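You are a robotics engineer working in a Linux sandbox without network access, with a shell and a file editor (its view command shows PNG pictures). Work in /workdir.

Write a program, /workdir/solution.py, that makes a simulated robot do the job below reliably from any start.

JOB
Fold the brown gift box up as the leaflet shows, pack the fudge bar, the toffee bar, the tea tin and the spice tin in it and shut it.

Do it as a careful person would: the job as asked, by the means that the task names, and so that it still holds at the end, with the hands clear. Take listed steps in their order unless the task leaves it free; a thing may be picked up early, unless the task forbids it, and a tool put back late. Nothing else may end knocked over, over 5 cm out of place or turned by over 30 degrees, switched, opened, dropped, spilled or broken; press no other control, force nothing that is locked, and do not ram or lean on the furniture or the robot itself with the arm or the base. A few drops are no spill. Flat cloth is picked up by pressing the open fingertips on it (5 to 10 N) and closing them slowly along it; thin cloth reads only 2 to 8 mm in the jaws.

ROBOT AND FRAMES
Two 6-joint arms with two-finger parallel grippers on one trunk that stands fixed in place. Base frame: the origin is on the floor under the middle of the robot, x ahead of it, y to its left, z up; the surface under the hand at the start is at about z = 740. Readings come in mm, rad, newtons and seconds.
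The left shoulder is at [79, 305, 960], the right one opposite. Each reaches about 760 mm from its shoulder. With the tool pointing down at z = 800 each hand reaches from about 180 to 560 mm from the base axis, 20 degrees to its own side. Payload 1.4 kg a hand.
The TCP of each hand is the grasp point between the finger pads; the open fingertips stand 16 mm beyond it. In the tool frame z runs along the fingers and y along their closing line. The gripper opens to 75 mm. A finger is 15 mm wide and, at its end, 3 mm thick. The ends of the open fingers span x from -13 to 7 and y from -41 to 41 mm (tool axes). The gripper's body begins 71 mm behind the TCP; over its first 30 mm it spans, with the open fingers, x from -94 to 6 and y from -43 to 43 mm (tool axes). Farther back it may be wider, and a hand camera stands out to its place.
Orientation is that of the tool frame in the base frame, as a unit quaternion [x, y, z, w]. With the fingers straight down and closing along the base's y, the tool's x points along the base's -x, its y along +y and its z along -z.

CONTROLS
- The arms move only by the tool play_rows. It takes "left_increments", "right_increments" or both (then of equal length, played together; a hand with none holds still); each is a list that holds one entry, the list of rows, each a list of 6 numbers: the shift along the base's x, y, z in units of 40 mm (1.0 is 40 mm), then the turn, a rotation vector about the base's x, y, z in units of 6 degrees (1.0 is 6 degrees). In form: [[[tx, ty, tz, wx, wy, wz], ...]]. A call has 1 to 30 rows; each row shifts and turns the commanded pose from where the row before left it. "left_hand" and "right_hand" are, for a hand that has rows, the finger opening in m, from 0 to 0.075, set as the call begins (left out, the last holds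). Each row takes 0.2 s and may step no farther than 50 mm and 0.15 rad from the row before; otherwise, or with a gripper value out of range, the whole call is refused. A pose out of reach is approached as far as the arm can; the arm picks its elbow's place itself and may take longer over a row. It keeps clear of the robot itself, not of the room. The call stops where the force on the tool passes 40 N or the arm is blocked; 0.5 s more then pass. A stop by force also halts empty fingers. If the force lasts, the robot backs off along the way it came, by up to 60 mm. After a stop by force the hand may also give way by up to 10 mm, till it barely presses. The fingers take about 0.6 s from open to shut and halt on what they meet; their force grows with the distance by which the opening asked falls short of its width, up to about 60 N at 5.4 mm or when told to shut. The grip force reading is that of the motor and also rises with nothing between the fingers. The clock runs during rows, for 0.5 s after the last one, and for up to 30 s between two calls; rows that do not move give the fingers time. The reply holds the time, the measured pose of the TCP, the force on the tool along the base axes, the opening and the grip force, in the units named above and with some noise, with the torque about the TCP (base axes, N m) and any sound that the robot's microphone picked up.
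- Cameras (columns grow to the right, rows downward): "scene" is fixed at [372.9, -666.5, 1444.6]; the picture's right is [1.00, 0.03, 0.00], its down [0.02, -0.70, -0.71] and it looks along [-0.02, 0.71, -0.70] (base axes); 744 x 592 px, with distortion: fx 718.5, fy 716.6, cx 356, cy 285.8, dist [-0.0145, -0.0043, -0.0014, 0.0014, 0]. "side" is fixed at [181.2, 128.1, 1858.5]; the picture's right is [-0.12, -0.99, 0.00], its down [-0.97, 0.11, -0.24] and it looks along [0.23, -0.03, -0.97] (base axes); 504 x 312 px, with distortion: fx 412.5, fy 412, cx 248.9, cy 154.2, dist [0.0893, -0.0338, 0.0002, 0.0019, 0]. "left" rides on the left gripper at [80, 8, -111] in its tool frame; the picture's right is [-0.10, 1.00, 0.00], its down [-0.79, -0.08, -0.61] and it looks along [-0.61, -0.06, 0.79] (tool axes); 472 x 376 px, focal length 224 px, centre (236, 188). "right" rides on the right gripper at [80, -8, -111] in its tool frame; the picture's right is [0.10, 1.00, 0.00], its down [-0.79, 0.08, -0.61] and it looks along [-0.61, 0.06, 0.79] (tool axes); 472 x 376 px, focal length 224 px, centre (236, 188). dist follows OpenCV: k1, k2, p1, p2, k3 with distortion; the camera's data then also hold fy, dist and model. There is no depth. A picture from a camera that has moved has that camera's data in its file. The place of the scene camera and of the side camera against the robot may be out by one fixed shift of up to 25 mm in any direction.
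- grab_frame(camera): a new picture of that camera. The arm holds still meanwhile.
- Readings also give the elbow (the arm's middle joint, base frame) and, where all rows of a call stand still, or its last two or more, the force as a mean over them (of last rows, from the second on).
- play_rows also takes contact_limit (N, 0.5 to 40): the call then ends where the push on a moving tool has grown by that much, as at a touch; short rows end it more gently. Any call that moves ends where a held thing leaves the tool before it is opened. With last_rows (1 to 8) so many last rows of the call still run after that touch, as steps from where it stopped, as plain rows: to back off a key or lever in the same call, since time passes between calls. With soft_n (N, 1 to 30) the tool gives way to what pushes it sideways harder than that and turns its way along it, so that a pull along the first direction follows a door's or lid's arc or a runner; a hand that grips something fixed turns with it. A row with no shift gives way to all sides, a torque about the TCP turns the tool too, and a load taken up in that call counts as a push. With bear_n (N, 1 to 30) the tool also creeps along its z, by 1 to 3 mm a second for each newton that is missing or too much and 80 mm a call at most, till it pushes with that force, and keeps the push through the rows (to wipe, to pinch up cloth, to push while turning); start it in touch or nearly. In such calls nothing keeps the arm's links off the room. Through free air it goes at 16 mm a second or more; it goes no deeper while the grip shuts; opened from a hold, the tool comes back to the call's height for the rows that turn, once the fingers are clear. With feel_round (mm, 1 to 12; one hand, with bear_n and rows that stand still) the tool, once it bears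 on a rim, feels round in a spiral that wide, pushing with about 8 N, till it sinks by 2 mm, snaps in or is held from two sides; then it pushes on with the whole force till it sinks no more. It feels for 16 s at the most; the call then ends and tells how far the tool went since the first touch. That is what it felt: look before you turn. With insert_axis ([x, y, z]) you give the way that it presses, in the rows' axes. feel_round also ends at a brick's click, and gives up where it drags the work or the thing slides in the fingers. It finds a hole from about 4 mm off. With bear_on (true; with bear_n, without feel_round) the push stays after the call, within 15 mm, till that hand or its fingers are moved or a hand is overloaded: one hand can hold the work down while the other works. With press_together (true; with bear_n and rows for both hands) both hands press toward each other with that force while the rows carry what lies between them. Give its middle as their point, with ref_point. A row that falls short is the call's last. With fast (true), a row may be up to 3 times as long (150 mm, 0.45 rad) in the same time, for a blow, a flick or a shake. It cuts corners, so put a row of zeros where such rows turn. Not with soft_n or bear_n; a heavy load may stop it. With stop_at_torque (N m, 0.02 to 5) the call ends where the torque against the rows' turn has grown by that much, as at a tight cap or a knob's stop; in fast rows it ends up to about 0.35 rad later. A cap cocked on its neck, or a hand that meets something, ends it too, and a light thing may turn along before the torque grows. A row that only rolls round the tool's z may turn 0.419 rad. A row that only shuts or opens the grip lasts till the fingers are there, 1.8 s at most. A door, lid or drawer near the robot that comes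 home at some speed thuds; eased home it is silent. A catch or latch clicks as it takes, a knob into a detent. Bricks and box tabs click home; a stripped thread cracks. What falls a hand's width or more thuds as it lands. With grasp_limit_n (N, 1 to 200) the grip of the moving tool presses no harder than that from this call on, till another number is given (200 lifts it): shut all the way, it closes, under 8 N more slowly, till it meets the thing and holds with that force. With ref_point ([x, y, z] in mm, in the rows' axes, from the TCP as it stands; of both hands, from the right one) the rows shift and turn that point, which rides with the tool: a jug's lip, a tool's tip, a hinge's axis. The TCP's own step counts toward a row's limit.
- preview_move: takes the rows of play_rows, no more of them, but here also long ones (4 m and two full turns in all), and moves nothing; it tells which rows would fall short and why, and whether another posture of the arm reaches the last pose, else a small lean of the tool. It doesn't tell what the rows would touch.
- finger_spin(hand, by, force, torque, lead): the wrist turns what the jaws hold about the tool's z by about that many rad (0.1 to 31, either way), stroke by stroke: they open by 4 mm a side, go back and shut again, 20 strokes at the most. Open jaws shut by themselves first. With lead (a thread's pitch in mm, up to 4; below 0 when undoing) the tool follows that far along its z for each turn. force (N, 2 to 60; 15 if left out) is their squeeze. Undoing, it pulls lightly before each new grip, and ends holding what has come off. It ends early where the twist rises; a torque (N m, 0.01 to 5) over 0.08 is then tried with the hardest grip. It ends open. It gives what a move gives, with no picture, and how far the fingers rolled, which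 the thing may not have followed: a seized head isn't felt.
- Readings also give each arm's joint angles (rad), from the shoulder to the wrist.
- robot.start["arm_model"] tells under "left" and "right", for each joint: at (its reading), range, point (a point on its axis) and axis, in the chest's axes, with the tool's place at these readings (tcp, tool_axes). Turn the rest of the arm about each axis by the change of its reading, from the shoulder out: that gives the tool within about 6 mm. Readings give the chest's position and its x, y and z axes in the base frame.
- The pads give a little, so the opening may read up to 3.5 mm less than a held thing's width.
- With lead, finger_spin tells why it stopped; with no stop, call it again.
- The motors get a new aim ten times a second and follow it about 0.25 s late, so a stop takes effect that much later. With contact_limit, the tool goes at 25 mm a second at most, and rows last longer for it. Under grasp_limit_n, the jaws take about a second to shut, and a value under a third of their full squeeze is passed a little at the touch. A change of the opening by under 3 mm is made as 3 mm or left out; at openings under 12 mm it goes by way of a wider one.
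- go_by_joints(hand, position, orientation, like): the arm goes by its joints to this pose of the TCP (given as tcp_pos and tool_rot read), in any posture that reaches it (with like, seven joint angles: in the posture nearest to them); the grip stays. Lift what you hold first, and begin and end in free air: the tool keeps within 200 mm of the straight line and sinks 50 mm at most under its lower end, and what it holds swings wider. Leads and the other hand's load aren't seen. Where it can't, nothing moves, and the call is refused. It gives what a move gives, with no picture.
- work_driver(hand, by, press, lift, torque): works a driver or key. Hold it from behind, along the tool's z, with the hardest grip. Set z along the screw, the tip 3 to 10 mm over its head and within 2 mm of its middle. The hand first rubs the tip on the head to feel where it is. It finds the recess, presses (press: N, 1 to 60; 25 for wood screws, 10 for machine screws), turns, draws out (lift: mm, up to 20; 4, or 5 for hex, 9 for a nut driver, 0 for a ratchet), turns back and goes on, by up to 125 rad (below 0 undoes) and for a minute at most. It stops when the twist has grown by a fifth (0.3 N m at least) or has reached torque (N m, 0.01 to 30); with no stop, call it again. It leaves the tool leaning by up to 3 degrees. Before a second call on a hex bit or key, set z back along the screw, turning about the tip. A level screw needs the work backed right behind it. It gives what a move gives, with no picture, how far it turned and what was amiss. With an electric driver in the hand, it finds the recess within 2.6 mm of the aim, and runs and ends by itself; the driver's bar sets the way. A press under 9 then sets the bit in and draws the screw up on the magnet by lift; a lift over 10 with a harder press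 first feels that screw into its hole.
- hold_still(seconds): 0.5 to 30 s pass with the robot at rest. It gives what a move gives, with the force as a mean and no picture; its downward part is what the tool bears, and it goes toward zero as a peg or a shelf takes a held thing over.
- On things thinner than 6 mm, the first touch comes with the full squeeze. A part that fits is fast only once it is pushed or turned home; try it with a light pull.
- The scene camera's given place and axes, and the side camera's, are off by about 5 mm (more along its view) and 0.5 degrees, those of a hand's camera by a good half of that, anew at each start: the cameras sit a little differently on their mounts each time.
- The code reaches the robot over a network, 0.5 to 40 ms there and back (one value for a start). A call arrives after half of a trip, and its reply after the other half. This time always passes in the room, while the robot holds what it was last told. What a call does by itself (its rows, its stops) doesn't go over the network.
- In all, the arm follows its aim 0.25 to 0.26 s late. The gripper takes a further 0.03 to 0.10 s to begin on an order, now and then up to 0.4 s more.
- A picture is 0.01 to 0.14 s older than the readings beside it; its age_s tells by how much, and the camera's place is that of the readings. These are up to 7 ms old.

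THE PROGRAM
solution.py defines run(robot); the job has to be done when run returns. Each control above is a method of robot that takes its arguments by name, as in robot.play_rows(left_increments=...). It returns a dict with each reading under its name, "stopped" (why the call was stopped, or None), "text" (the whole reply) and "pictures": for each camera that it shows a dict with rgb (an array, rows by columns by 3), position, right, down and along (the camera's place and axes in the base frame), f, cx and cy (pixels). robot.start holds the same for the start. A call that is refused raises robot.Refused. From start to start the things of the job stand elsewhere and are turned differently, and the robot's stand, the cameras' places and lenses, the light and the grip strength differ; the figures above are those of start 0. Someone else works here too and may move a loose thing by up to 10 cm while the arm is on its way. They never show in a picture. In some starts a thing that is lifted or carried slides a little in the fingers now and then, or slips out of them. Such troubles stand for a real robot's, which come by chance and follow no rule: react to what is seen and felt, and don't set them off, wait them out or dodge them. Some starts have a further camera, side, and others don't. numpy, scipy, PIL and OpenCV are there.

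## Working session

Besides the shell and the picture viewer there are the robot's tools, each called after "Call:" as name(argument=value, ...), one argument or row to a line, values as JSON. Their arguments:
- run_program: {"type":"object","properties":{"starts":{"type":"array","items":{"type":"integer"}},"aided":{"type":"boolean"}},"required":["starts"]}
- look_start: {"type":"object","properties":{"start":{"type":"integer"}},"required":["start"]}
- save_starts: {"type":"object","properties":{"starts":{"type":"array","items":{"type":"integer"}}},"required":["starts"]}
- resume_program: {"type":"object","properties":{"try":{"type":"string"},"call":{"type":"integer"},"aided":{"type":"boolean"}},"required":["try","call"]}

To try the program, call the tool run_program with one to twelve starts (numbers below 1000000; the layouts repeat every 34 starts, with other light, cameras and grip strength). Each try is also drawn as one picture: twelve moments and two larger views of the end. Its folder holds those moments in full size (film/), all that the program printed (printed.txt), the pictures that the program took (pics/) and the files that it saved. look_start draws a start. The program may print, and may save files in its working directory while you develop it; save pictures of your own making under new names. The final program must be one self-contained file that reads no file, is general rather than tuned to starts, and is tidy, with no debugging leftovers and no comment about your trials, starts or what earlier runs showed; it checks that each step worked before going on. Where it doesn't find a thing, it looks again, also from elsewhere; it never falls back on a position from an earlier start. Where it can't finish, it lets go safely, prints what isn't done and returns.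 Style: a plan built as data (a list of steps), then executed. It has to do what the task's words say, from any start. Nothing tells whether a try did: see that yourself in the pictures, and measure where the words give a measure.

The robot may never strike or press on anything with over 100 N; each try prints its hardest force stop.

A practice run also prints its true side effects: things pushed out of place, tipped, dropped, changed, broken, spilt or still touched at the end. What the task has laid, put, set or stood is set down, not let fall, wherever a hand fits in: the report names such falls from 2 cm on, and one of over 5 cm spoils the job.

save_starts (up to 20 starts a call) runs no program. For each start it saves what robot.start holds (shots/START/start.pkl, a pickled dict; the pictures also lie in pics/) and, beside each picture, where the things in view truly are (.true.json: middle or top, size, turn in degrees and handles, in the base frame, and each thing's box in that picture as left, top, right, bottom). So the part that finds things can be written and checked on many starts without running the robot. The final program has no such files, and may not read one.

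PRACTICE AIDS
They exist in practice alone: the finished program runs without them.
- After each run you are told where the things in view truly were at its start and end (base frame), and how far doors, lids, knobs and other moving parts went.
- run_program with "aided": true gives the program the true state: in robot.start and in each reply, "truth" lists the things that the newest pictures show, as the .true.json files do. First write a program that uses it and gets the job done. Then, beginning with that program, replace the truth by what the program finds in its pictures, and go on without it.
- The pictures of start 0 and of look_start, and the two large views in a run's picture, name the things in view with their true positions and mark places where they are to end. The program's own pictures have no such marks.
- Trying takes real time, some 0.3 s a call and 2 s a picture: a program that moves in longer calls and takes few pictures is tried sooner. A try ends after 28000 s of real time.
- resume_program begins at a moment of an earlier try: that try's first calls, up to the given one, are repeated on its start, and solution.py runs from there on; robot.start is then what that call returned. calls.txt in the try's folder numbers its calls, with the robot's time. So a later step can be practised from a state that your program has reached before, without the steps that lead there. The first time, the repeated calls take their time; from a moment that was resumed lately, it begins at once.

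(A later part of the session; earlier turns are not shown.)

```bash
cd /workdir; cat src/a_base.py
```

```text
"""Folds the gift box, packs the four sweets into it and shuts it. Lengths are in mm, angles in degrees."""
from collections import namedtuple
from contextlib import suppress
from itertools import product

import cv2
import numpy as np
from scipy.ndimage import gaussian_filter1d, map_coordinates, maximum_filter1d
from scipy.optimize import least_squares
from scipy.spatial.transform import Rotation

TABLE = 740.0
CARD = 2.7
UP = np.array([0.0, 0.0, 1.0])


class Trouble(Exception):
    """A step did not go as planned."""


def require(condition, complaint):
    if not condition:
        raise Trouble(complaint)


# ---------------------------------------------------------------- geometry

def sin(angle):
    return np.sin(np.radians(angle))


def cos(angle):
    return np.cos(np.radians(angle))


def norm(vector):
    return np.linalg.norm(vector, axis=-1)


def unit(vector):
    vector = np.asarray(vector, float)
    return vector / (norm(vector)[..., None] + 1e-12)


def heading(vector):
    return np.degrees(np.arctan2(vector[1], vector[0]))


def turn(axis, angle):
    return Rotation.from_rotvec(unit(axis) * np.radians(angle)).as_matrix()


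def frame(rotation=np.eye(3), origin=(0, 0, 0)):
    matrix = np.eye(4)
    matrix[:3, :3], matrix[:3, 3] = rotation, origin
    return matrix


def on_table(x, y, yaw):
    return frame(turn(UP, yaw), (x, y, TABLE))


def twist(values):
    return frame(Rotation.from_rotvec(np.radians(values[3:])).as_matrix(), values[:3])


def nudged(pose, values):
    """A pose slid along the table and turned on the spot."""
    return frame(turn(UP, values[2]) @ pose[:3, :3], pose[:3, 3] + (*values[:2], 0))


def inverse(matrix):
    return frame(matrix[:3, :3].T, -matrix[:3, :3].T @ matrix[:3, 3])


def place(matrix, points):
    return np.asarray(points, float) @ matrix[:3, :3].T + matrix[:3, 3]


def place_each(matrices, points):
    return np.einsum('nij,nj->ni', matrices[:, :3, :3], points) + matrices[:, :3, 3]


def gap(first, second):
    """The shift and the rotation vector (rad) that lead from one pose to another."""
    return second[:3, 3] - first[:3, 3], Rotation.from_matrix(second[:3, :3] @ first[:3, :3].T).as_rotvec()


def between(first, second, share):
    shift, spin = gap(first, second)
    return frame(Rotation.from_rotvec(spin * share).as_matrix() @ first[:3, :3], first[:3, 3] + shift * share)


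# ---------------------------------------------------------------- arms

TIP = np.array([-1.0, 0.0, 16.0])
JOINTS = [0, 1, 3, 4, 5, 6]
STIFFNESS = np.array([80.0, 85.0, 85.0, 15.0, 11.0, 11.0]) * 1000      # N mm / rad
FRICTION_LAG = np.radians([0.35, 0.75, 0.55, 0.5, 0.5, 0.4])
BACKLASH = np.radians([0.11, 0, 0, 0, 0, 0])
SAG = np.radians([0.06, 0.06, 0.09, 0.6, 0.4, 0.4]) / 1000                  # rad / N mm
STRAIGHTEST_ELBOW = np.radians(20)
BASE_LEAN = (-0.15, -0.65)
ERROR_SPREAD = np.r_[0.6, 0.8, 0.8, 2.5, 1.5, 2.5, [0.4] * 2, [2.0] * 3, [2.5] * 3, [0.25] * 3]
LINK_WEIGHTS = 9.81 * np.array([1.2, 1.0, 0.45, 0.4, 0.7])

Way = namedtuple('Way', 'pose wrench', defaults=[np.zeros(6)])


def way(site, point, tilt=0, lean=0, shift=0, force=(0, 0, 0), force_shift=0):
    """A pose of the fingertips, and the force they are to give, in a site's axes.

    The jaws close along the site's x and the camera stands toward its y. A tilt points the fingers toward x,
    a lean brings the wrist toward y. The middle of the jaws lies by shift beside the point, the force by force_shift.
    """
    axes = site[:3, :3]
    z = axes @ (cos(lean) * sin(tilt), -sin(lean), -cos(lean) * cos(tilt))
    x = axes @ (sin(lean) * sin(tilt), cos(lean), -sin(lean) * cos(tilt))
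    across = axes @ (cos(tilt), 0, sin(tilt))
    rotation = np.stack([x, np.cross(z, x), z], 1)
    push = axes @ np.asarray(force, float)
    lever = rotation @ TIP + across * (force_shift - shift)
    return Way(frame(rotation, place(site, point) + across * shift - rotation @ TIP), np.r_[push, np.cross(lever, push)])


def camera_pose(data):
    return frame(Rotation.from_matrix(np.stack([data['right'], data['down'], data['along']], 1)).as_matrix(), data['position'])


class Arm:
    """One soft arm: its kinematics, the error of its readings, and the commands that give a pose and a force."""

    def __init__(self, name, start):
        model, chest = start['arm_model'][name], np.array(start['chest position'])
        self.name, self.side = name, 1 if name == 'left' else -1
        self.zero = np.array(model['at'])[JOINTS]
        self.limits = np.array(model['range'])[JOINTS].T
        self.limits[0, 2] = STRAIGHTEST_ELBOW
        self.points = np.array(model['point'])[JOINTS] + chest
        self.axes = unit(np.array(model['axis'])[JOINTS])
        self.tool = frame(Rotation.from_matrix(np.array(model['tool_axes']).T).as_matrix(), model['tcp'] + chest)
        self.base = np.array([*self.points[0, :2], TABLE])
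        self.ahead = self.solve(way(on_table(410, 280 * self.side, 90), (0, 0, 60)).pose)
        self.bias, self.sense, self.sent = np.zeros(6), np.zeros(6), None
        self.assume(np.zeros(len(ERROR_SPREAD)))
        self.take(start)
        self.restart()
        self.camera = inverse(self.read) @ camera_pose(start['pictures'][name])

    def assume(self, errors):
        """Sets the joints' offsets, the lean of the base, the miss of the tool when it is straight ahead, and the camera's seat."""
        offsets, lean, miss, mount = np.split(errors * ERROR_SPREAD, (6, 8, 11))
        self.offsets, self.mount, self.stand = np.radians(offsets), twist(mount), twist([0, 0, 0, *lean + BASE_LEAN, 0])
        self.stand[:3, 3] = gap(self.true_pose(self.ahead), self.chain(self.ahead)[0])[0] + miss

    def chain(self, joints):
        matrix, axes, points = np.eye(4), [], []
        turns = Rotation.from_rotvec(self.axes * (joints - self.zero)[:, None]).as_matrix()
        for axis, point, rotation in zip(self.axes, self.points, turns):
            axes.append(matrix[:3, :3] @ axis)
            points.append(place(matrix, point))
            matrix = matrix @ frame(rotation, point - rotation @ point)
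        return matrix @ self.tool, np.array(axes), np.array(points)

    def jacobian(self, joints):
        pose, axes, points = self.chain(joints)
        return pose, np.vstack([np.cross(axes, pose[:3, 3] - points).T, axes.T])

    def solve(self, pose, joints=None):
        """The joint angles that give a pose, regardless of their limits, or None."""
        if joints is None:
            joints = np.array([-self.side * np.radians(heading(pose[:3, 3] - self.base)), 0.6, 1.4, 0.8, 1.57, 0.0])
        weights = np.array([1, 1, 1, 200, 200, 200.0])
        for _ in range(30):
            reached, jacobian = self.jacobian(joints)
            error = np.concatenate(gap(reached, pose)) * weights
            if norm(error) < 0.02:
                break
            jacobian = jacobian * weights[:, None]
            step = np.linalg.solve(jacobian.T @ jacobian + 20 * np.eye(6), jacobian.T @ error)
            joints = joints + step * min(1, 0.4 / abs(step).max())
        return (joints + np.pi) % (2 * np.pi) - np.pi if norm(error) < 0.5 else None

    def flex(self, joints):
        """How far the links stand off their motors."""
        pose, axes, points = self.chain(joints)
        centres = np.array([*(points[1:4] + points[2:5]) / 2, points[5], place(pose, (-35, 0, -85))])
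        levers = [LINK_WEIGHTS[max(j - 1, 0):] @ (centres[max(j - 1, 0):] - points[j]) for j in range(6)]
        return self.offsets - SAG * np.cross(axes, levers)[:, 2]

    def true_pose(self, joints, torques=0):
        return self.stand @ self.chain(joints + self.flex(joints) - SAG * torques)[0]

    def take(self, reply):
        self.read = frame(Rotation.from_quat(reply[self.name + '_tool_rot']).as_matrix(), reply[self.name + '_tcp_pos'])
        joints = np.array(reply[self.name + '_joint angles'])[JOINTS]
        exact = self.solve(self.read, joints)
        self.joints = (joints if exact is None else exact) - BACKLASH * self.sense
        self.width = reply[self.name + '_width']
        self.torques = np.zeros(6) if self.sent is None else STIFFNESS * (self.sent - self.joints)
        self.pose = self.true_pose(self.joints, self.torques)

    def restart(self):
        """Plans on from where the arm stands."""
        self.pose = self.true_pose(self.joints)
        self.goal, self.command, self.aim, self.sense = Way(self.pose), self.read, self.joints, np.zeros(6)

    def trim(self):
        """In free air: learns by how much the joints tend to fall short of their aim."""
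        self.bias = self.bias + 0.2 * np.clip(self.aim - self.joints, -0.015, 0.015)

    def tip(self, site):
        return place(inverse(site) @ self.pose, TIP)

    def posture(self, goal, near=None):
        """The motor angles at a goal and how far beyond them they have to be sent; None if it is out of reach."""
        links = self.solve(inverse(self.stand) @ goal.pose, near)
        if links is None:
            return None
        torques = self.jacobian(links)[1].T @ goal.wrench
        return links - self.flex(links) + SAG * torques, torques / STIFFNESS

    def room(self, joints, opening=75):
        """The least margin of a posture: degrees to a joint limit, or half the mm to the robot's chest."""
        body = [(x, y, z) for x in (-94, 6) for y in (-43, 43) for z in (-62, -95)]
        body += [(x, sign * (opening / 2 + y), z) for x, y, z in ((0, 3, 16), (6, 26, -44), (-90, 26, -48)) for sign in (-1, 1)]
        balls = np.array([(*p, 0) for p in body] + [(-44, 0, -130, 32), (-44, 0, -190, 35), (80, 8 * self.side, -111, 25)])
        x, _, z = place(self.chain(joints)[0], balls[:, :3]).T
        chest = np.hypot(np.maximum(x - 150, 0), np.maximum(abs(z - 822) - 30, 0)) - balls[:, 3] - 15
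        return min(np.degrees(np.minimum(joints - self.limits[0], self.limits[1] - joints)).min(), chest.min() / 2)

    def margin(self, goals, opening=75):
        """The least margin along some goals; below zero if one is out of reach."""
        least, near = np.inf, None
        for goal in goals:
            posture = self.posture(goal, near)
            if posture is None:
                return -100
            near = posture[0]
            least = min(least, self.room(near, opening), self.room(near + posture[1], opening))
        return least

    def around(self, pose):
        """A pose and more and more distant stand-ins for it, toward and away from the arm's base."""
        inward = unit((self.base - pose[:3, 3]) * (1, 1, 0))
        return [Way(frame(origin=inward * back) @ pose) for back in sorted(range(200, -100, -10), key=abs)]

    def nearest(self, goal):
        """The goal nearest to one in free air that is within reach."""
        return next((each for each in self.around(goal.pose) if self.margin([each]) > 2.5), goal)

    def aloft(self, pose, height, near):
        """A posture over a pose, with the fingertips at least at a height over the table. The wrist may pitch."""
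        for goal in self.around(frame(origin=UP * max(0, TABLE + height - place(pose, TIP)[2])) @ pose):
            posture = self.posture(goal, near)
            if posture:
                joints = np.clip(posture[0], self.limits[0] + 0.06, self.limits[1] - 0.06)
                if (abs(joints - posture[0]) < (0.05, 0.05, 0.02, 0.6, 0.05, 0.2)).all() and self.room(joints) > 1:
                    return joints
        raise Trouble(f'the {self.name} hand cannot reach')

    def advance(self, goal):
        """The row that takes the arm on to a goal close by."""
        posture = self.posture(goal, self.aim)
        require(posture and (abs(posture[0] - np.clip(posture[0], *self.limits)) < 0.03).all(), f'the {self.name} hand cannot reach')
        joints, load = posture
        self.sense = np.clip(self.sense + (joints - self.aim) / np.radians(0.15), -1, 1)
        sent = np.clip(joints + load + self.sense * FRICTION_LAG + self.bias, self.limits[0] + 0.02, self.limits[1] - 0.02)
        command = self.chain(sent)[0]
        shift, spin = gap(self.command, command)
        self.goal, self.command, self.aim, self.sent = goal, command, joints, joints + load
        return np.r_[shift / 40, np.degrees(spin) / 6]


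class Hands:
    """Plays paths on the robot."""

    def __init__(self, robot):
        self.robot, self.reply, self.heard = robot, robot.start, ''
        self.arms = [Arm(name, robot.start) for name in ('left', 'right')]

    def take(self, reply):
        self.reply = reply
        self.heard += reply['text'].partition('heard:')[2].partition('\n')[0]
        for arm in self.arms:
            arm.take(reply)

    def move(self, arm, goals=(), grip=None, step=20, swing=5, rest=0, **options):
        """Goes through the goals in straight lines, by at most step mm and swing degrees a row."""
        before, rows = (arm.goal, arm.command, arm.aim, arm.sense), []
        try:
            for goal in [goals] if isinstance(goals, Way) else goals:
                last = arm.goal
                shift, spin = gap(last.pose, goal.pose)
                change = goal.wrench - last.wrench
                count = int(np.ceil(max(norm(shift) / step, np.degrees(norm(spin)) / swing, norm(change[:3]) / 9, 0.1) - 0.02))
                for share in np.arange(1, count + 1) / count:
                    row = arm.advance(Way(between(last.pose, goal.pose, share), last.wrench + change * share))
                    parts = int(max(norm(row[:3]) / 1.22, norm(row[3:]) / 1.4)) + 1
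                    rows += [(row / parts).tolist()] * parts
        except Trouble:
            arm.goal, arm.command, arm.aim, arm.sense = before
            raise
        rows += [[0.0] * 6] * max(rest, not rows)
        if grip is not None:
            options = {arm.name + '_hand': min(grip, 75) / 1000, 'grasp_limit_n': 200, **options}
        for first in range(0, len(rows), 30):
            self.take(self.robot.play_rows(**{arm.name + '_increments': [rows[first:first + 30]]}, **options))
            if self.reply['stopped'] or 'out of reach' in self.reply['text']:
                for each in self.arms:
                    self.recover(each)
                raise Trouble(f'the {arm.name} hand was held up')

    def recover(self, arm):
        """Makes the robot's commanded pose known again after a move that fell short."""
        here = arm.read
        try:
            self.take(self.robot.go_by_joints(hand=arm.name, position=here[:3, 3].tolist(),
                                              orientation=Rotation.from_matrix(here[:3, :3]).as_quat().tolist()))
        except self.robot.Refused:
            pass
        arm.restart()
        arm.command = here

    def travel(self, arm, goal, height=100, grip=None):
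        """Rises to a height over the table, swings over by the joints and comes down to a goal in free air."""
        ends = arm.aloft(arm.goal.pose, height, arm.aim), arm.aloft(goal.pose, height, None)
        if arm.goal.wrench.any():
            self.move(arm, Way(arm.goal.pose))
        count = int(abs(ends[1] - ends[0]).max() / 0.35) + 2
        path = [Way(arm.true_pose(joints)) for joints in np.linspace(*ends, count)]
        if grip is not None and abs(grip - arm.width) > 4 and arm.goal.pose[2, 3] < TABLE + 80:
            self.move(arm, path.pop(0), step=38, swing=7.5)
        self.move(arm, [*path, goal], grip=grip, step=38, swing=7.5)
        if arm.width < 1 or arm.width > 72:
            arm.trim()
```

```bash
cd /workdir; cat src/d_fold.py
```

```text
# ---------------------------------------------------------------- folding

ENDS = {'front': -1, 'lid': 1}
SIDE_HOLDS = [('lid', 35), ('front', -25), ('lid', 55), ('front', -55), ('lid', 0), ('front', 0)]
FRONT = ('front wall', 'wall top', 'inner wall')
FRONT_STATES = [(90, 90, 90), (52, 50, 42), (20, 40, 30), (45, 15, 5), (22, 0, 0)]
Pin = namedtuple('Pin', 'y tilt lean')


def ray(angle):
    return np.array([cos(angle), 0, sin(angle)])


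def spring_back(angle):
    """The angle that a crease keeps after it has been folded so far."""
    return 0.585 * (angle - 12)


def width_of(panel):
    return (np.subtract(PANELS[panel].outline, PANELS[panel].crease) @ PANELS[panel].out).max()


def on_lid(back, lid, along):
    """A point on the outside of the lid, in the axes of the back crease."""
    return UP * CARD / 2 + 51 * ray(back) + along * ray(back + lid) + 4 * ray(back + lid - 90)


def bends(panel, *angles):
    return [{panel: angle} for angle in angles]


class Folding:
    """The hand work on the card. The 'front' hand works at the front wall's end of the box, the 'lid' hand at the other."""

    def site(self, origin, out, along):
        """Axes on the table at a place of the blank."""
        return self.box @ frame(np.array([[*out, 0], [*along, 0], UP]).T, (*origin, 0))

    def crease(self, panel, hand=None, at=0):
        """Axes on a crease: x outward over the panel, y along the crease toward the hand's camera."""
        (x, y), out = PANELS[panel].crease, PANELS[panel].out
        return self.site((x, at), out, (0, ENDS[hand])) if out[0] else self.site((at, y), out, (-1, 0))

    def stand(self, x, aside=100):
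        """The pose in which the box lies across in front of the robot, with the middle of its floor at x."""
        return frame(np.diag([1, self.mirror, 1]), (x, -self.mirror * aside, TABLE))

    def rim(self):
        return place_each((self.box @ panel_poses(self.angles))[RIM_PANEL], RIM)

    def travel(self, arm, goal, grip=None):
        self.hands.travel(arm, goal, max(70, self.rim()[:, 2].max() - TABLE + 25), grip)

    def park(self, *arms):
        for arm in arms:
            goal = way(on_table(330, arm.side * 320, 90 - 70 * arm.side), (0, 0, 190), lean=20)
            shift, spin = gap(arm.goal.pose, goal.pose)
            if norm(shift) > 45 or norm(spin) > 0.3:
                self.hands.travel(arm, goal, 190, grip=75)

    def approach(self, arm, goal, grip, guesses=()):
        """Goes to a goal that is given in terms of the box's place, until the box is seen to be still there."""
        for _ in range(3):
            aim = goal()
            self.travel(arm, arm.nearest(aim), grip)
            self.look(arm, guesses)
            if norm(gap(aim.pose, goal().pose)[0]) < 20:
                return
        raise Trouble('the box does not stay put')

    def pry(self, arm, crease, width, strokes):
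        """Raises the edge of a flat panel: one fingertip pins the card, the other bites the edge and rolls up."""
        move, foot = self.hands.move, width - 69

        def stance(roll, opening=75, press=0, brace=0, share=0.0):
            return way(crease, (foot, 0, CARD), roll, 0, opening / 2, (-brace, 0, -press), opening * share)

        move(arm, way(crease, (width - 32, 0, 15)), step=15)
        move(arm, stance(-2.5), step=6)
        for first, (roll, bite) in zip((-2.5, 0), strokes):
            share = 0.12 if first else 0.02
            move(arm, stance(first, 75, 22, 1, share), grip=75, swing=6)
            move(arm, [stance(first, 75, 22, 2, share), stance(first, 69, 22, bite / 2, share)], grip=0, grasp_limit_n=bite, rest=1)
            for angle in range(8, roll + 1, 8):
                goal = stance(angle, arm.width - 2, 22, bite / 2)
                if arm.width > width and arm.margin([goal]) > 3:
                    move(arm, goal, swing=2.7)
            move(arm, stance(np.degrees(np.arcsin(crease[:3, 0] @ arm.goal.pose[:3, 2])), 70, 22, 2), grip=70)
        move(arm, stance(0, 75, 0), swing=6, grip=75)

    def pinch(self, panel, hand, at, lean=0):
        """Shuts the jaws on a raised panel, which stands it up between them; gives the hand's way for each angle of the fold."""
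        arm, move, width = self.arm(hand), self.hands.move, width_of(panel)
        middle = width / 2 * min(1, 1.2 * cos(self.angles[panel]))
        self.approach(arm, lambda: way(self.crease(panel, hand, at), (middle, 0, 65), lean=lean), 75)
        crease, low = self.crease(panel, hand, at), 4 + 7 * sin(lean)
        move(arm, way(crease, (middle, 0, low + 5), lean=lean))
        move(arm, way(crease, (middle, 0, low), lean=lean))
        move(arm, [way(crease, (share * middle, 0, low), lean=lean) for share in (1, 1, 0.8, 0.4, 0)], grip=0, rest=2)
        move(arm, way(crease, (0, 0, arm.tip(crease)[2]), lean=lean, force=(0, 0, -4)))
        require(0.8 < arm.width < 5, f'the {panel} is not between the fingers')
        reach, self.angles[panel] = arm.tip(crease)[2], max(self.angles[panel], spring_back(90))
        return lambda by, press=4: way(self.crease(panel, hand, at), reach * ray(by) + UP * 2 * (press == 0), by - 90, lean,
                                       force=(0, 0, -press))

    def choose_hold(self, panel, holds):
        """The first hand and place along a panel's crease that are well within reach; draws the box nearer if there are none."""
        def margin(hold):
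            arm, crease = self.arm(hold[0]), self.crease(panel, *hold)
            goals = [way(crease, (25, 0, 20)), way(crease, (0, 0, 4))]
            if self.angles[panel] < 15:
                goals += [way(crease, (-18, 0, CARD), roll, 0, 37 - roll / 3, (-roll / 5, 0, -22)) for roll in (-3, 24)]
            return min(arm.margin(goals), (80 + arm.side * crease[1, 3]) / 4, 7)

        for _ in range(4):
            if max(map(margin, holds)) > 3:
                return max(holds, key=margin)
            self.draw_near()
        raise Trouble(f'the {panel} is out of reach')

    def draw_near(self):
        """Slides the box some way toward the robot with fingertips that press on its floor."""
        spots = place(self.box, list(product((-45, 0, 45), (-35, 10, 55), [0])))
        arm, spot = min(product(self.hands.arms, spots), key=lambda pair: abs(norm(pair[1] - pair[0].base) - 380))
        site = on_table(*spot[:2], heading(spot - arm.base) + 90)
        toward = unit(self.stand(385)[:3, 3] - self.box[:3, 3]) @ site[:3, :3]
        lean = next((by for by in range(10, 50, 10) if arm.margin([way(site, (0, 0, 30), lean=by)]) > 8), 50)
        self.park(self.other(arm))
        self.travel(arm, way(site, (0, 0, 25), lean=lean), 0)
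        self.hands.move(arm, [way(site, toward * far + UP * height, lean=lean, force=toward * pull - UP * press) for far, height, pull, press
                              in ((0, 5, 0, 0), (0, 5, 0, 7), (10, 5, 4.5, 7), (80, 5, 4.5, 7), (80, 5, 0, 0), (80, 30, 0, 0))], step=8)
        self.box = frame(origin=site[:3, :3] @ toward * 75) @ self.box
        self.travel(arm, way(site, (0, 90, 110), lean=10))
        self.look(arm)

    def drag(self, arm, bent, goal):
        start, path = self.box, []
        for share in np.linspace(0, 1, 5):
            self.box = between(start, goal, share)
            path.append(bent(90, 0))
        self.hands.move(arm, path, step=15, swing=4)

    def shift_box(self, x, aside=100):
        """Slides the box back to where it is worked on, if it has left that place."""
        shift, spin = gap(self.box, self.stand(x, aside))
        if abs(shift[0]) > 14 or abs(shift[1]) > 25 or np.degrees(norm(spin)) > 5:
            hand, at = self.choose_hold('near side', SIDE_HOLDS[1:])
            self.park(self.other(self.arm(hand)))
            self.drag(self.arm(hand), self.pinch('near side', hand, at), self.stand(x, aside))
            self.hands.move(self.arm(hand), grip=40, rest=2)
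            self.inspect(hand, at)

    def fold_panel(self, panel, holds, angle, folded_at, left_at):
        """Pries a panel up, folds it so far over that it stays up, and slides the box to where it is needed next."""
        def check(*angles):
            self.travel(arm, arm.nearest(way(self.crease(panel, hand, at), (-85, 0, 85))), 75)
            self.look(arm, [bends(panel, *angles)])

        for attempt in range(5):
            hand, at = self.choose_hold(panel, holds)
            arm, width = self.arm(hand), width_of(panel)
            self.park(self.other(arm))
            if self.angles[panel] > 17 - attempt:
                break
            self.approach(arm, lambda: way(self.crease(panel, hand, at), (width - 32, 0, 60)), 75)
            self.pry(arm, self.crease(panel, hand, at), width, [(16, 12), (32, 10)][int(self.angles[panel] > 7):])
            check(4, 20)
        bent = self.pinch(panel, hand, at)
        self.drag(arm, bent, self.stand(folded_at))
        angle = next((by for by in range(angle, 90, -3) if arm.margin([bent(90), bent(by)], 0) > 3), 90)
        self.hands.move(arm, [bent(by) for by in np.linspace(90, angle, 6)], swing=6, rest=1)
        path, self.angles[panel] = [bent(by) for by in np.linspace(angle, 90, 4)], spring_back(angle)
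        self.box = self.stand(left_at)
        self.hands.move(arm, [*path, bent(90, 0)], swing=7, step=15)
        self.hands.move(arm, grip=40, rest=2)
        check(10, 40, spring_back(angle))
        require(self.angles[panel] > spring_back(angle) - 18, f'the {panel} does not stay up')

    def pin(self, hand, y, tilt, lean):
        """Lets the other hand pin the card to the table, with shut fingers that lean away from this hand."""
        arm, end = self.other(self.arm(hand)), ENDS[hand]
        self.travel(self.arm(hand), way(self.site((0, y + 170 * end), (1, 0), (0, end)), (0, 0, 90), lean=25))
        site = self.site((0, y), (0, end), (-1, 0))
        self.travel(arm, way(site, (0, 0, 25), tilt, lean), 0)
        self.hands.move(arm, [way(site, (0, 0, 5), tilt, lean, force=(0, 0, -press)) for press in (0, 16)], step=8)

    def press_over(self, panel, hand, at, angle, push, lean):
        """Presses a raised panel over with the fingertips, harder and harder, until it has reached an angle."""
        arm, width, rest = self.arm(hand), width_of(panel), self.angles[panel]
        radius, corner = width - 12, np.array([3, 0, CARD / 2 + 7 * sin(lean)])
        self.approach(arm, lambda: way(self.crease(panel, hand, at), (width * cos(rest) + 18, 0, 75), lean=lean), 0)
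        crease = self.crease(panel, hand, at)

        def against(by, force=0.0):
            return way(crease, radius * ray(by) + CARD / 2 * ray(by - 90) + corner, lean=lean, force=ray(by + 88) * force)

        def reached():
            return heading((arm.tip(crease) - corner)[::2]) % 360 + 2

        self.hands.move(arm, way(crease, (width * cos(rest) + 18, 0, radius * sin(rest)), lean=lean))
        self.hands.move(arm, [against(by, np.clip((by - rest) / 90, 0, 0.55) * push) for by in (min(rest, 80), 85, 100, 115, 130)]
                        + [against(138, push)], step=10)
        for force in push * np.arange(4, 9) / 3:
            if reached() < angle - 3:
                self.hands.move(arm, against(min(angle, reached() + 6), force), rest=1)
        self.angles[panel] = spring_back(min(angle, reached()))
        self.hands.move(arm, [against(by) for by in (135, 110, 80)], step=15)

    def sweep_ear(self, ear, hand):
        """Sweeps an ear round its crease, well past square. It is pushed low and far out, so that the side stays put."""
        arm, side, end = self.arm(hand), PANELS[PANELS[ear].parent].out[0], ENDS[hand]
        rest, wall = min(0, self.angles[ear]), self.angles[PANELS[ear].parent]

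        def hinge():
            return self.site((side * 85, end * 75.8), (-side, 0), (0, end))

        def sweep(angle, tilt, push=0.0):
            radius, inward, height = (np.interp(angle, (0, 40, 90, 140), v) for v in ((45, 46, 43, 40), (0, 2, 0, -3), (18, 20, 23, 23)))
            point = (radius * sin(angle) + inward - 5 * cos(angle), radius * cos(angle) + np.interp(angle, (0, 30), (3, 7)), height)
            return way(hinge(), point, np.interp(angle, (50, 130), (tilt, 0)), 36, force=(push * cos(angle), -push * sin(angle), 0))

        def outside(tilt, height=18):
            return way(hinge(), (58 * sin(rest) - 40 * cos(wall) - 18, 58 * cos(rest) - 9, height), tilt, 36)

        tilt = next((t for t in range(20, 0, -4) if arm.margin([outside(t)], 0) > 4), 0)
        self.approach(arm, lambda: outside(tilt, 72), 0)
        self.hands.move(arm, arm.nearest(outside(tilt)), step=15)
        self.hands.move(arm, [sweep(angle, tilt, 0.5 + angle / 120) for angle in np.linspace(0, 166, 8)], step=18, rest=1)
        self.hands.move(arm, [sweep(angle, 0) for angle in range(135, 59, -25)], step=20)
        self.angles[ear] = spring_back(162)

    def square_up(self, panels, hand, pin, at, stroke, *details):
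        """Works on some panels, while the other hand pins the card, until they are seen to stay about square."""
        edges = [PANELS[panel].parent for panel in panels if panel.endswith('ear')] + list(panels)
        self.inspect(hand, at, edges=edges)
        for least in 80, 78, 72:
            slack = [panel for panel in panels if self.angles[panel] < least]
            if slack:
                self.shift_box(390)
                self.pin(hand, *pin)
                for panel in slack:
                    stroke(self, panel, hand, *details)
                self.inspect(hand, at, edges=edges)
        require(min(self.angles[panel] for panel in panels) > 65, 'a panel does not stay folded')

    def straighten(self, side):
        """Pinches a side, which the work on its ears has pushed outward, upright again."""
        arm = self.arm('front')
        self.shift_box(390)
        self.park(self.other(arm))
        self.hands.move(arm, self.pinch(side, 'front', -25)(94), rest=1)
        self.hands.move(arm, grip=40, rest=2)
        self.inspect('front', -75, edges=[side])
        require(self.angles[side] > 72, f'the {side} does not stay up')

    def start_front(self):
        """Tips the box onto its front wall, which the table then bends up far enough for a finger to get under it."""
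        arm = self.arm('front')
        self.shift_box(390)
        self.park(self.other(arm))
        held, crease = self.pinch('near side', 'front', -25, -5)(88, 3), self.crease('front wall')
        path = [Way(crease @ frame(turn((0, 1, 0), angle)) @ inverse(crease) @ held.pose, held.wrench) for angle in range(0, 61, 15)]
        self.hands.move(arm, path, swing=7.5, rest=1)
        self.hands.move(arm, path[-2::-1], swing=7.5)
        self.hands.move(arm, grip=40, rest=2)
        self.angles['front wall'] = 20
        self.inspect('front', -170, [bends('front wall', 5, 25)])
        require(self.angles['front wall'] > 11, 'the front wall does not stay up')

    def roll_front(self):
        """Scoops the front wall up and rolls the inner wall over the ears, with the other finger behind the front wall."""
        arm, move, crease = self.arm('front'), self.hands.move, self.crease('front wall')
        wall, bend = self.angles['front wall'], np.clip(self.angles['wall top'] + self.angles['inner wall'], 0, 125)

        def scoop(angle):
            return way(crease, 88 * ray(angle), np.interp(angle, (40, 80), (-45, -30)), force=ray(angle + 90) * min(2, angle / 25))

        def over(wall, bend, push, clear=CARD / 2):
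            point = 52.4 * ray(wall) + 6.7 * ray(wall + min(bend, 100)) + 35 * ray(wall + bend) + clear * ray(wall + bend - 90)
            return way(crease, point, np.interp(bend, (100, 150), (-30, 0)), shift=25, force=ray(wall + bend + 90) * push)

        if wall + bend < 62:
            self.travel(arm, way(crease, (125, 0, 60), -45), 0)
            move(arm, way(crease, (112, 0, 14), -45))
            move(arm, [scoop(angle) for angle in range(10, 71, 20)] + [way(crease, (28, 0, 68), -30)], step=14)
            move(arm, grip=50, rest=1)
        else:
            self.travel(arm, over(wall, bend, 0, 20), 50)
            move(arm, [over(angle, bend, 1.5) for angle in np.linspace(wall, 85, 4)], step=8)
        move(arm, over(90, bend, 2.5))
        move(arm, [over(90, by, 4.5 + by / 100) for by in np.linspace(bend, 150, 7)[1:]], step=6, swing=4)

    def seat_tabs(self):
        """Squeezes the inner wall against the front wall, low down, and slides its tabs down into their slots."""
        arm, move, crease = self.arm('front'), self.hands.move, self.crease('front wall')
        self.hands.heard = ''
        for tilt in -4, -8, 0:
            move(arm, [way(crease, (-9, 0, 18)), way(crease, (-9, 0, 10))], grip=28, step=6)
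            move(arm, way(crease, (-5, 0, 17), tilt), grip=0, step=3, rest=2)
            if 5 < arm.width < 13:
                move(arm, way(crease, (-4, 0, 15), 4, force=(6, 0, 0)), grip=0, grasp_limit_n=11, rest=2)
                move(arm, way(crease, (-4, 0, 10), 4, force=(6, 0, -22)), step=1.5, rest=2)
            if 'click' in self.hands.heard:
                break
        move(arm, way(crease, (-6, 0, 8)), grip=24 if 'click' in self.hands.heard else 75)
        move(arm, [way(crease, (-6, 0, 70)), way(crease, (25, 0, 100))], step=15)

    def is_locked(self):
        self.inspect('front', -110, [[dict(zip(FRONT, state)) for state in FRONT_STATES]])
        return self.angles['front wall'] > 78 and sum(self.angles[panel] for panel in FRONT) > 235

    def lock_front(self):
        if not self.is_locked():
            self.shift_box(390)
            self.pin('front', 5, 30, 15)
            self.roll_front()
            self.seat_tabs()
            self.angles.update(dict.fromkeys(FRONT, 90))
            require(self.is_locked(), 'the front wall is not locked')
        self.angles.update(dict.fromkeys([*FRONT, 'near side', 'far side', 'near front ear', 'far front ear'], 90))
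        arm, top = self.arm('front'), self.site((0, -73), (1, 0), (0, -1))
        self.hands.move(arm, way(top, (0, 0, 68)))
        self.hands.move(arm, [way(top, (0, 0, 54), force=(0, 0, -press)) for press in (0, 24)], step=5, rest=2)
        self.hands.move(arm, [way(top, (0, 0, height)) for height in (54, 80)])

    def raise_back(self):
        """Tips the tray onto its back wall, which the table thus folds up, and sets it down where both hands reach it."""
        arm, move = self.arm('front'), self.hands.move

        def held(angle, height=34, press=3):
            crease = self.crease('back wall')
            grip = way(self.crease('near side', 'front', 20), (0, 0, height), lean=50, force=(0, 0, -press))
            return Way(crease @ frame(turn((0, 1, 0), angle)) @ inverse(crease) @ grip.pose, grip.wrench)

        self.shift_box(388)
        self.park(self.other(arm))
        self.approach(arm, lambda: held(0, 75, 0), 40)
        move(arm, held(0, press=0))
        move(arm, grip=0, rest=3)
        require(0.8 < arm.width < 5, 'the near side is not between the fingers')
        self.box = self.stand(385, 190)
        move(arm, [held(0, press=0), *[held(angle) for angle in range(0, 89, 11)]], swing=7, rest=4)
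        move(arm, [held(angle, press=1) for angle in range(77, -1, -11)], swing=7)
        self.box, self.angles['back wall'] = self.stand(385, 30), 32
        move(arm, held(0, press=0))
        move(arm, grip=40, rest=2)
        self.inspect('front', -20, [bends('back wall', 5, 20, 35, 50)])
        require(self.angles['back wall'] > 20, 'the back wall does not stay up')

    def swing_lid(self):
        """Pushes the lid up and over with one finger; the other one ends behind the back wall, as a brace."""
        arm, holder, move = self.arm('lid'), self.arm('front'), self.hands.move
        crease, rest = self.crease('back wall'), self.angles['back wall']

        def behind(back, lid, along, tilt, torque=170):
            return way(crease, on_lid(back, lid, along), tilt, shift=35, force=ray(back + lid + 100) * torque / along)

        corner = on_lid(rest, self.angles['lid'], 148)
        self.hands.travel(holder, way(crease, (-150, 0, 70), 55), height=90, grip=0)
        move(holder, [way(crease, (-150, 0, 52), 55, force=(0, 0, -press)) for press in (0, 12)], step=8)
        self.hands.travel(arm, way(crease, corner + (35, 0, -22), -20, shift=35), height=corner[2] + 75, grip=70)
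        path = [behind(back, 0, 126, np.interp(back, (50, 90), (-30, -45)), 130) for back in range(90, int(rest) + 15, -15)]
        path += [way(crease, corner + (-8, 0, -22), -20, shift=35)]
        move(arm, path[::-1] + [behind(90, lid, along, -45) for lid, along in ((10, 80), (22, 52), (36, 50), (50, 50))], step=18)
        move(holder, [Way(holder.goal.pose), way(crease, (-175, 0, 70), 55), way(crease, (-195, 0, 110), 45)])
        move(arm, behind(90, 65, 50, -45), step=5, rest=1)
        self.angles.update({'back wall': 90, 'lid': 65})
        self.look(holder, [bends('lid', 45, 65)])

    def tuck_flap(self):
        """Straddles the lid's corner, so that one finger steers the flap in behind the front wall, and presses the lid home."""
        arm, brace, move, crease = self.arm('front'), self.arm('lid'), self.hands.move, self.crease('back wall')
        lid = self.angles['lid']

        def fork(lid, inward, push=0, press=0, rise=0):
            return way(crease, on_lid(90, lid, 148 - inward) + UP * (rise - 3), 22, shift=-18.5, force=(push, 0, -press))

        def behind(lid, press):
            return way(crease, on_lid(90, lid, 52), -36, shift=35, force=(0, 0, -press))

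        move(arm, [fork(lid, -35, rise=35), fork(lid, 15, rise=35)], grip=37)
        move(arm, [fork(lid, 15), fork(65, 15, 0, 1), fork(66, 32, 5, 1.5)], step=6, rest=1)
        move(arm, fork(79, 30, 4, 3), step=6, rest=1)
        move(brace, behind(82, 6))
        move(arm, [fork(79, 22), fork(79, 5, rise=35)], step=10)
        move(brace, behind(90, 14), rest=1)
        move(arm, way(crease, (-135, 0, 85), 30), grip=0)
        move(arm, [way(crease, (-132, 0, 56), 30, force=(0, 0, -press)) for press in (2, 18)], step=8, rest=2)
        move(arm, [way(crease, (-132, 0, height), 30) for height in (56, 120)])
        move(brace, [behind(90, 0), Way(frame(origin=UP * 70) @ behind(90, 0).pose)])
        self.angles.update({'lid': 90, 'flap': 90})

    def shut_lid(self):
        states = [[{'back wall': back, 'lid': lid} for back, lid in ((30, 0), (50, 10), (55, 35), (88, 50), (88, 70), (90, 90))]]
        self.inspect('front', -20, states)
        self.shift_box(385, 30)
        self.swing_lid()
        self.tuck_flap()
        self.inspect('front', -60, states)
        require(self.angles['back wall'] + self.angles['lid'] > 174, 'the lid does not stay shut')
```

```bash
cd /workdir; cat src/e_pack.py src/f_job.py
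```

```text
# ---------------------------------------------------------------- packing

Grip = namedtuple('Grip', 'arm spin lean')
SLOTS = {(False, 'front'): (-36, -28), (True, 'front'): (36, -34), (False, 'lid'): (36, 32), (True, 'lid'): (-36, 38)}


def fits_box(name, spin, lean):
    """Whether a sweet that is gripped this way can be set down between the walls."""
    return 0 <= lean <= 20 and (SWEETS[name].round or spin % 180 == 0)


def brushes(pose, points):
    """Whether the open hand in a pose would touch one of some points."""
    x, y, z = place(inverse(pose), points).T
    height = TIP[2] - z
    fingers = (height > -3) & (x < 12) & (x > -14 - height) & (abs(y) < 48 + height / 8)
    return (fingers & (x > -100) | (np.hypot(x - 80, z + 111) < 35) & (abs(y) < 40)).any()


class Packing:
    """Moves the sweets."""

    def obstacles(self, but):
        """Points on the raised edges of the box and on the sweets."""
        rim = self.rim()
        tops = [place(site, corners_of(SWEETS[name])[1::2]) for name, site in self.sweets.items() if name != but]
        return np.vstack([rim[rim[:, 2] > TABLE + 8], *[(top[:, None] * 2 + top).reshape(-1, 3) / 3 for top in tops]])

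    def choose_grip(self, name, site):
        """The handiest grip on a sweet at a site that is within reach and clear of the other things."""
        points, options = self.obstacles(name), []
        for arm, spin, lean in product(self.hands.arms, range(0, 360, 15 if SWEETS[name].round else 90), range(-30, 61, 10)):
            toward = arm.base - site[:3, 3]
            twisted = abs((heading(site[:, 1]) + spin - heading(toward) + 180) % 360 - 180)
            if twisted < 125 and norm(toward) < 530 + 5 * abs(lean):
                awkward = 200 * (not fits_box(name, spin, lean)) + 30 * (not fits_box(name, spin, 0))
                options.append((norm(toward) / 8 + abs(lean - 10) + twisted / 8 + awkward, Grip(arm, spin, lean)))
        for _, grip in sorted(options, key=lambda option: option[0]):
            path = [self.over(site, grip, height) for height in (35, 10)]
            if not brushes(path[1].pose, points) and grip.arm.margin(path) > 4:
                return grip
        raise Trouble(f'the {name} cannot be reached')

    def over(self, site, grip, height, along=0):
        return way(site @ frame(turn(UP, grip.spin)), (0, along, height), lean=grip.lean)

    def is_packed(self, name):
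        return (abs(place(inverse(self.box), self.sweets[name][:3, 3])[:2]) < (68, 62)).all()

    def hover(self, name):
        """Brings a hand over a sweet and sees it there; gives the grip, or None if the sweet is in the folded box."""
        for _ in range(5):
            site = self.sweets[name]
            if self.is_packed(name) and self.angles['front wall'] > 70:
                return None
            grip = self.choose_grip(name, site)
            self.park(self.other(grip.arm))
            self.travel(grip.arm, grip.arm.nearest(self.over(site, grip, 65, 55 * sin(grip.lean))), 75)
            if self.spot_sweets(self.picture(grip.arm), [name]):
                self.park(grip.arm)
                self.find_sweets([name])
                continue
            shift, spin = gap(site, self.sweets[name])
            swing = 0 if SWEETS[name].round else (np.degrees(spin[2]) + 90) % 180 - 90
            site = self.sweets[name] = frame(origin=shift) @ site @ frame(turn(UP, swing))
            if norm(shift) < 15 and abs(swing) < 15 and grip.arm.margin([self.over(site, grip, 35), self.over(site, grip, 10)]) > 1:
                return grip
        raise Trouble(f'the {name} does not stay put')

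    def carry(self, name, grip, target, height):
        """Takes the sweet under the hand, sets it down at a target and looks at it there."""
        arm, move, source = grip.arm, self.hands.move, self.sweets[name]
        move(arm, self.over(source, grip, 35))
        move(arm, self.over(source, grip, 10), step=12)
        move(arm, grip=0, grasp_limit_n=15, rest=5)
        require(abs(arm.width - SWEETS[name].size[grip.spin % 180 == 90]) < 7, f'the {name} is not between the fingers')
        _, along, low = arm.tip(source @ frame(turn(UP, grip.spin)))
        self.put_back = arm, self.over(source, grip, low, along), height
        self.hands.travel(arm, arm.nearest(self.over(target, grip, min(height, 75), along)), height)
        move(arm, self.over(target, grip, low - 1, along), step=12)
        self.put_back, self.sweets[name] = None, on_table(*target[:2, 3], heading(target[:, 0]))
        move(arm, grip=arm.width + 11, rest=1)
        move(arm, [self.over(target, grip, 35, along), arm.nearest(self.over(target, grip, 65, along))])
        move(arm, grip=75)
        require(not self.spot_sweets(self.picture(arm), [name]), f'the {name} is not where it was put')

    def is_in_the_way(self, spot, room):
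        """Whether a spot lies where the box will be slid along or worked on."""
        outline = place(inverse(self.box), self.rim())[::3]
        swept = np.vstack([place(between(self.box, self.stand(380), share), outline) for share in np.linspace(0, 1, 8)])
        return norm(swept[:, :2] - spot).min() < 50 + room or spot[0] < 585 + room and -370 - room < spot[1] * self.mirror < 320 + room

    def set_aside(self, name, grip):
        """Moves the sweet under the hand to a free spot from which it can be packed."""
        others = [site[:2, 3] for other, site in self.sweets.items() if other != name]

        def cost(spot):
            crowd = max(0, 125 - min(norm(spot - other) for other in others))
            return crowd * 10 + 500 * self.is_in_the_way(spot, 15) + norm(spot - (430, 400 * grip.arm.side))

        spots = np.array(list(product(range(370, 531, 20), range(340, 561, 20)))) * (1, grip.arm.side)
        for spot, swing in product(sorted(spots, key=cost)[:20], (90, 0, 180)):
            target = on_table(*spot, heading(spot - grip.arm.base[:2]) + swing - grip.spin)
            if grip.arm.margin([self.over(target, grip, 10), self.over(target, grip, 45)]) > 4:
                return self.carry(name, grip, target, max(45, self.obstacles(name)[:, 2].max() - TABLE + 22))
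        raise Trouble(f'there is no room for the {name}')

    def clear_way(self):
        self.park(*self.hands.arms)
        self.spot_sweets(self.picture(), SWEETS)
        for name in sorted(SWEETS, key=lambda name: not SWEETS[name].round):
            grip = self.is_in_the_way(self.sweets[name][:2, 3], 0) and self.hover(name)
            if grip:
                self.set_aside(name, grip)

    def pack(self, name):
        grip = self.hover(name)
        if grip and not fits_box(name, *grip[1:]):
            self.set_aside(name, grip)
            grip = self.hover(name)
        if grip:
            own = 'lid' if grip.arm is self.arm('lid') else 'front'
            taken = [place(inverse(self.box), site[:3, 3]) for other, site in self.sweets.items() if self.is_packed(other)]
            slots = [SLOTS[SWEETS[name].round, end] for end in sorted(ENDS, key=lambda end: end != own)]
            slot = max(slots, key=lambda slot: min([50] + [norm(spot[:2] - slot) for spot in taken]))
            target = on_table(*place(self.box, (*slot, 0))[:2], heading(self.box[:, 1] * ENDS[own]) - 90 - grip.spin)
            self.carry(name, grip, frame(origin=UP * CARD) @ target, 80 if own == 'front' else self.rim()[:, 2].max() - TABLE + 45)
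        require(self.is_packed(name), f'the {name} is not in the box')


# ---------------------------------------------------------------- the job

class Job(Looking, Folding, Packing):
    def __init__(self, robot):
        self.robot, self.hands = robot, Hands(robot)
        self.box, self.mirror, self.angles, self.sweets = None, 1, dict(FLAT), {}
        self.scene, self.put_back, self.dice = None, None, np.random.default_rng(0)

    def arm(self, hand):
        return self.hands.arms[int(ENDS[hand] * self.mirror < 0)]

    def other(self, arm):
        return self.hands.arms[arm.side > 0]

    def let_go(self):
        """Sets down what is held, eases off and draws both hands away."""
        if self.put_back and self.put_back[0].width > 15:
            with suppress(Trouble):
                self.hands.travel(*self.put_back)
        self.put_back = None
        for arm in self.arm('front'), self.arm('lid'):
            with suppress(Trouble):
                here = arm.pose
                self.hands.move(arm, Way(here), grip=75 if arm.width > 0.8 else None, rest=2)
                self.hands.move(arm, arm.nearest(Way(here @ frame(origin=(0, 0, -60)))), step=12)
        for arm in self.arm('front'), self.arm('lid'):
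            with suppress(Trouble):
                self.park(arm)

    def take_stock(self):
        """Finds everything anew after a mishap."""
        if self.scene is not None:
            self.find_sweets([name for name in SWEETS if name not in self.sweets or not self.is_packed(name)])
            self.inspect('front', -60)

    def execute(self, step):
        for attempt in range(ATTEMPTS):
            try:
                if attempt:
                    self.take_stock()
                step.action(self, *step.details)
                return True
            except Trouble as trouble:
                print(f'{step.title}: {trouble}')
                self.let_go()
        return False


Step = namedtuple('Step', 'title action details', defaults=[()])
ATTEMPTS = 4
PLAN = [
    Step('find the box', Job.calibrate),
    Step('find the sweets', Job.find_sweets),
    Step('make room', Job.clear_way),
    Step('fold the near side up', Job.fold_panel, ('near side', SIDE_HOLDS, 120, 370, 370)),
    Step('fold the far side up', Job.fold_panel, ('far side', [('front', -20), ('front', -50)], 140, 370, 390)),
    Step('square the sides', Job.square_up, (('far side', 'near side'), 'front', Pin(55, 25, 20), -75, Job.press_over, -30, 160, 9, 30)),
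    Step('fold the front ears in', Job.square_up, (('far front ear', 'near front ear'), 'front', Pin(55, 25, 20), -75, Job.sweep_ear)),
    Step('fold the back ears in', Job.square_up, (('far back ear', 'near back ear'), 'lid', Pin(-10, 30, 15), 75, Job.sweep_ear)),
    Step('straighten the far side', Job.straighten, ('far side',)),
    Step('start the front wall', Job.start_front),
    Step('lock the front wall', Job.lock_front),
    Step('fold the near wing', Job.fold_panel, ('near wing', [('lid', 218)], 120, 385, 385)),
    Step('fold the far wing', Job.fold_panel, ('far wing', [('lid', 218)], 120, 385, 388)),
    Step('square the wings', Job.square_up, (('far wing', 'near wing'), 'lid', Pin(145, 30, 0), 240, Job.press_over, 222, 172, 6, 20)),
    Step('fold the flap', Job.fold_panel, ('flap', [('lid', 0)], 135, 385, 385)),
    Step('fold the back wall up', Job.raise_back),
    *[Step(f'pack the {name}', Job.pack, (name,)) for name in ('toffee bar', 'spice tin', 'fudge bar', 'tea tin')],
    Step('shut the lid', Job.shut_lid),
]


def run(robot):
    job = Job(robot)
    for number, step in enumerate(PLAN):
        if not job.execute(step):
            print('Not done:', ', '.join(step.title for step in PLAN[number:]))
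            return
    job.let_go()
    print('The box is folded, packed and shut.')
```

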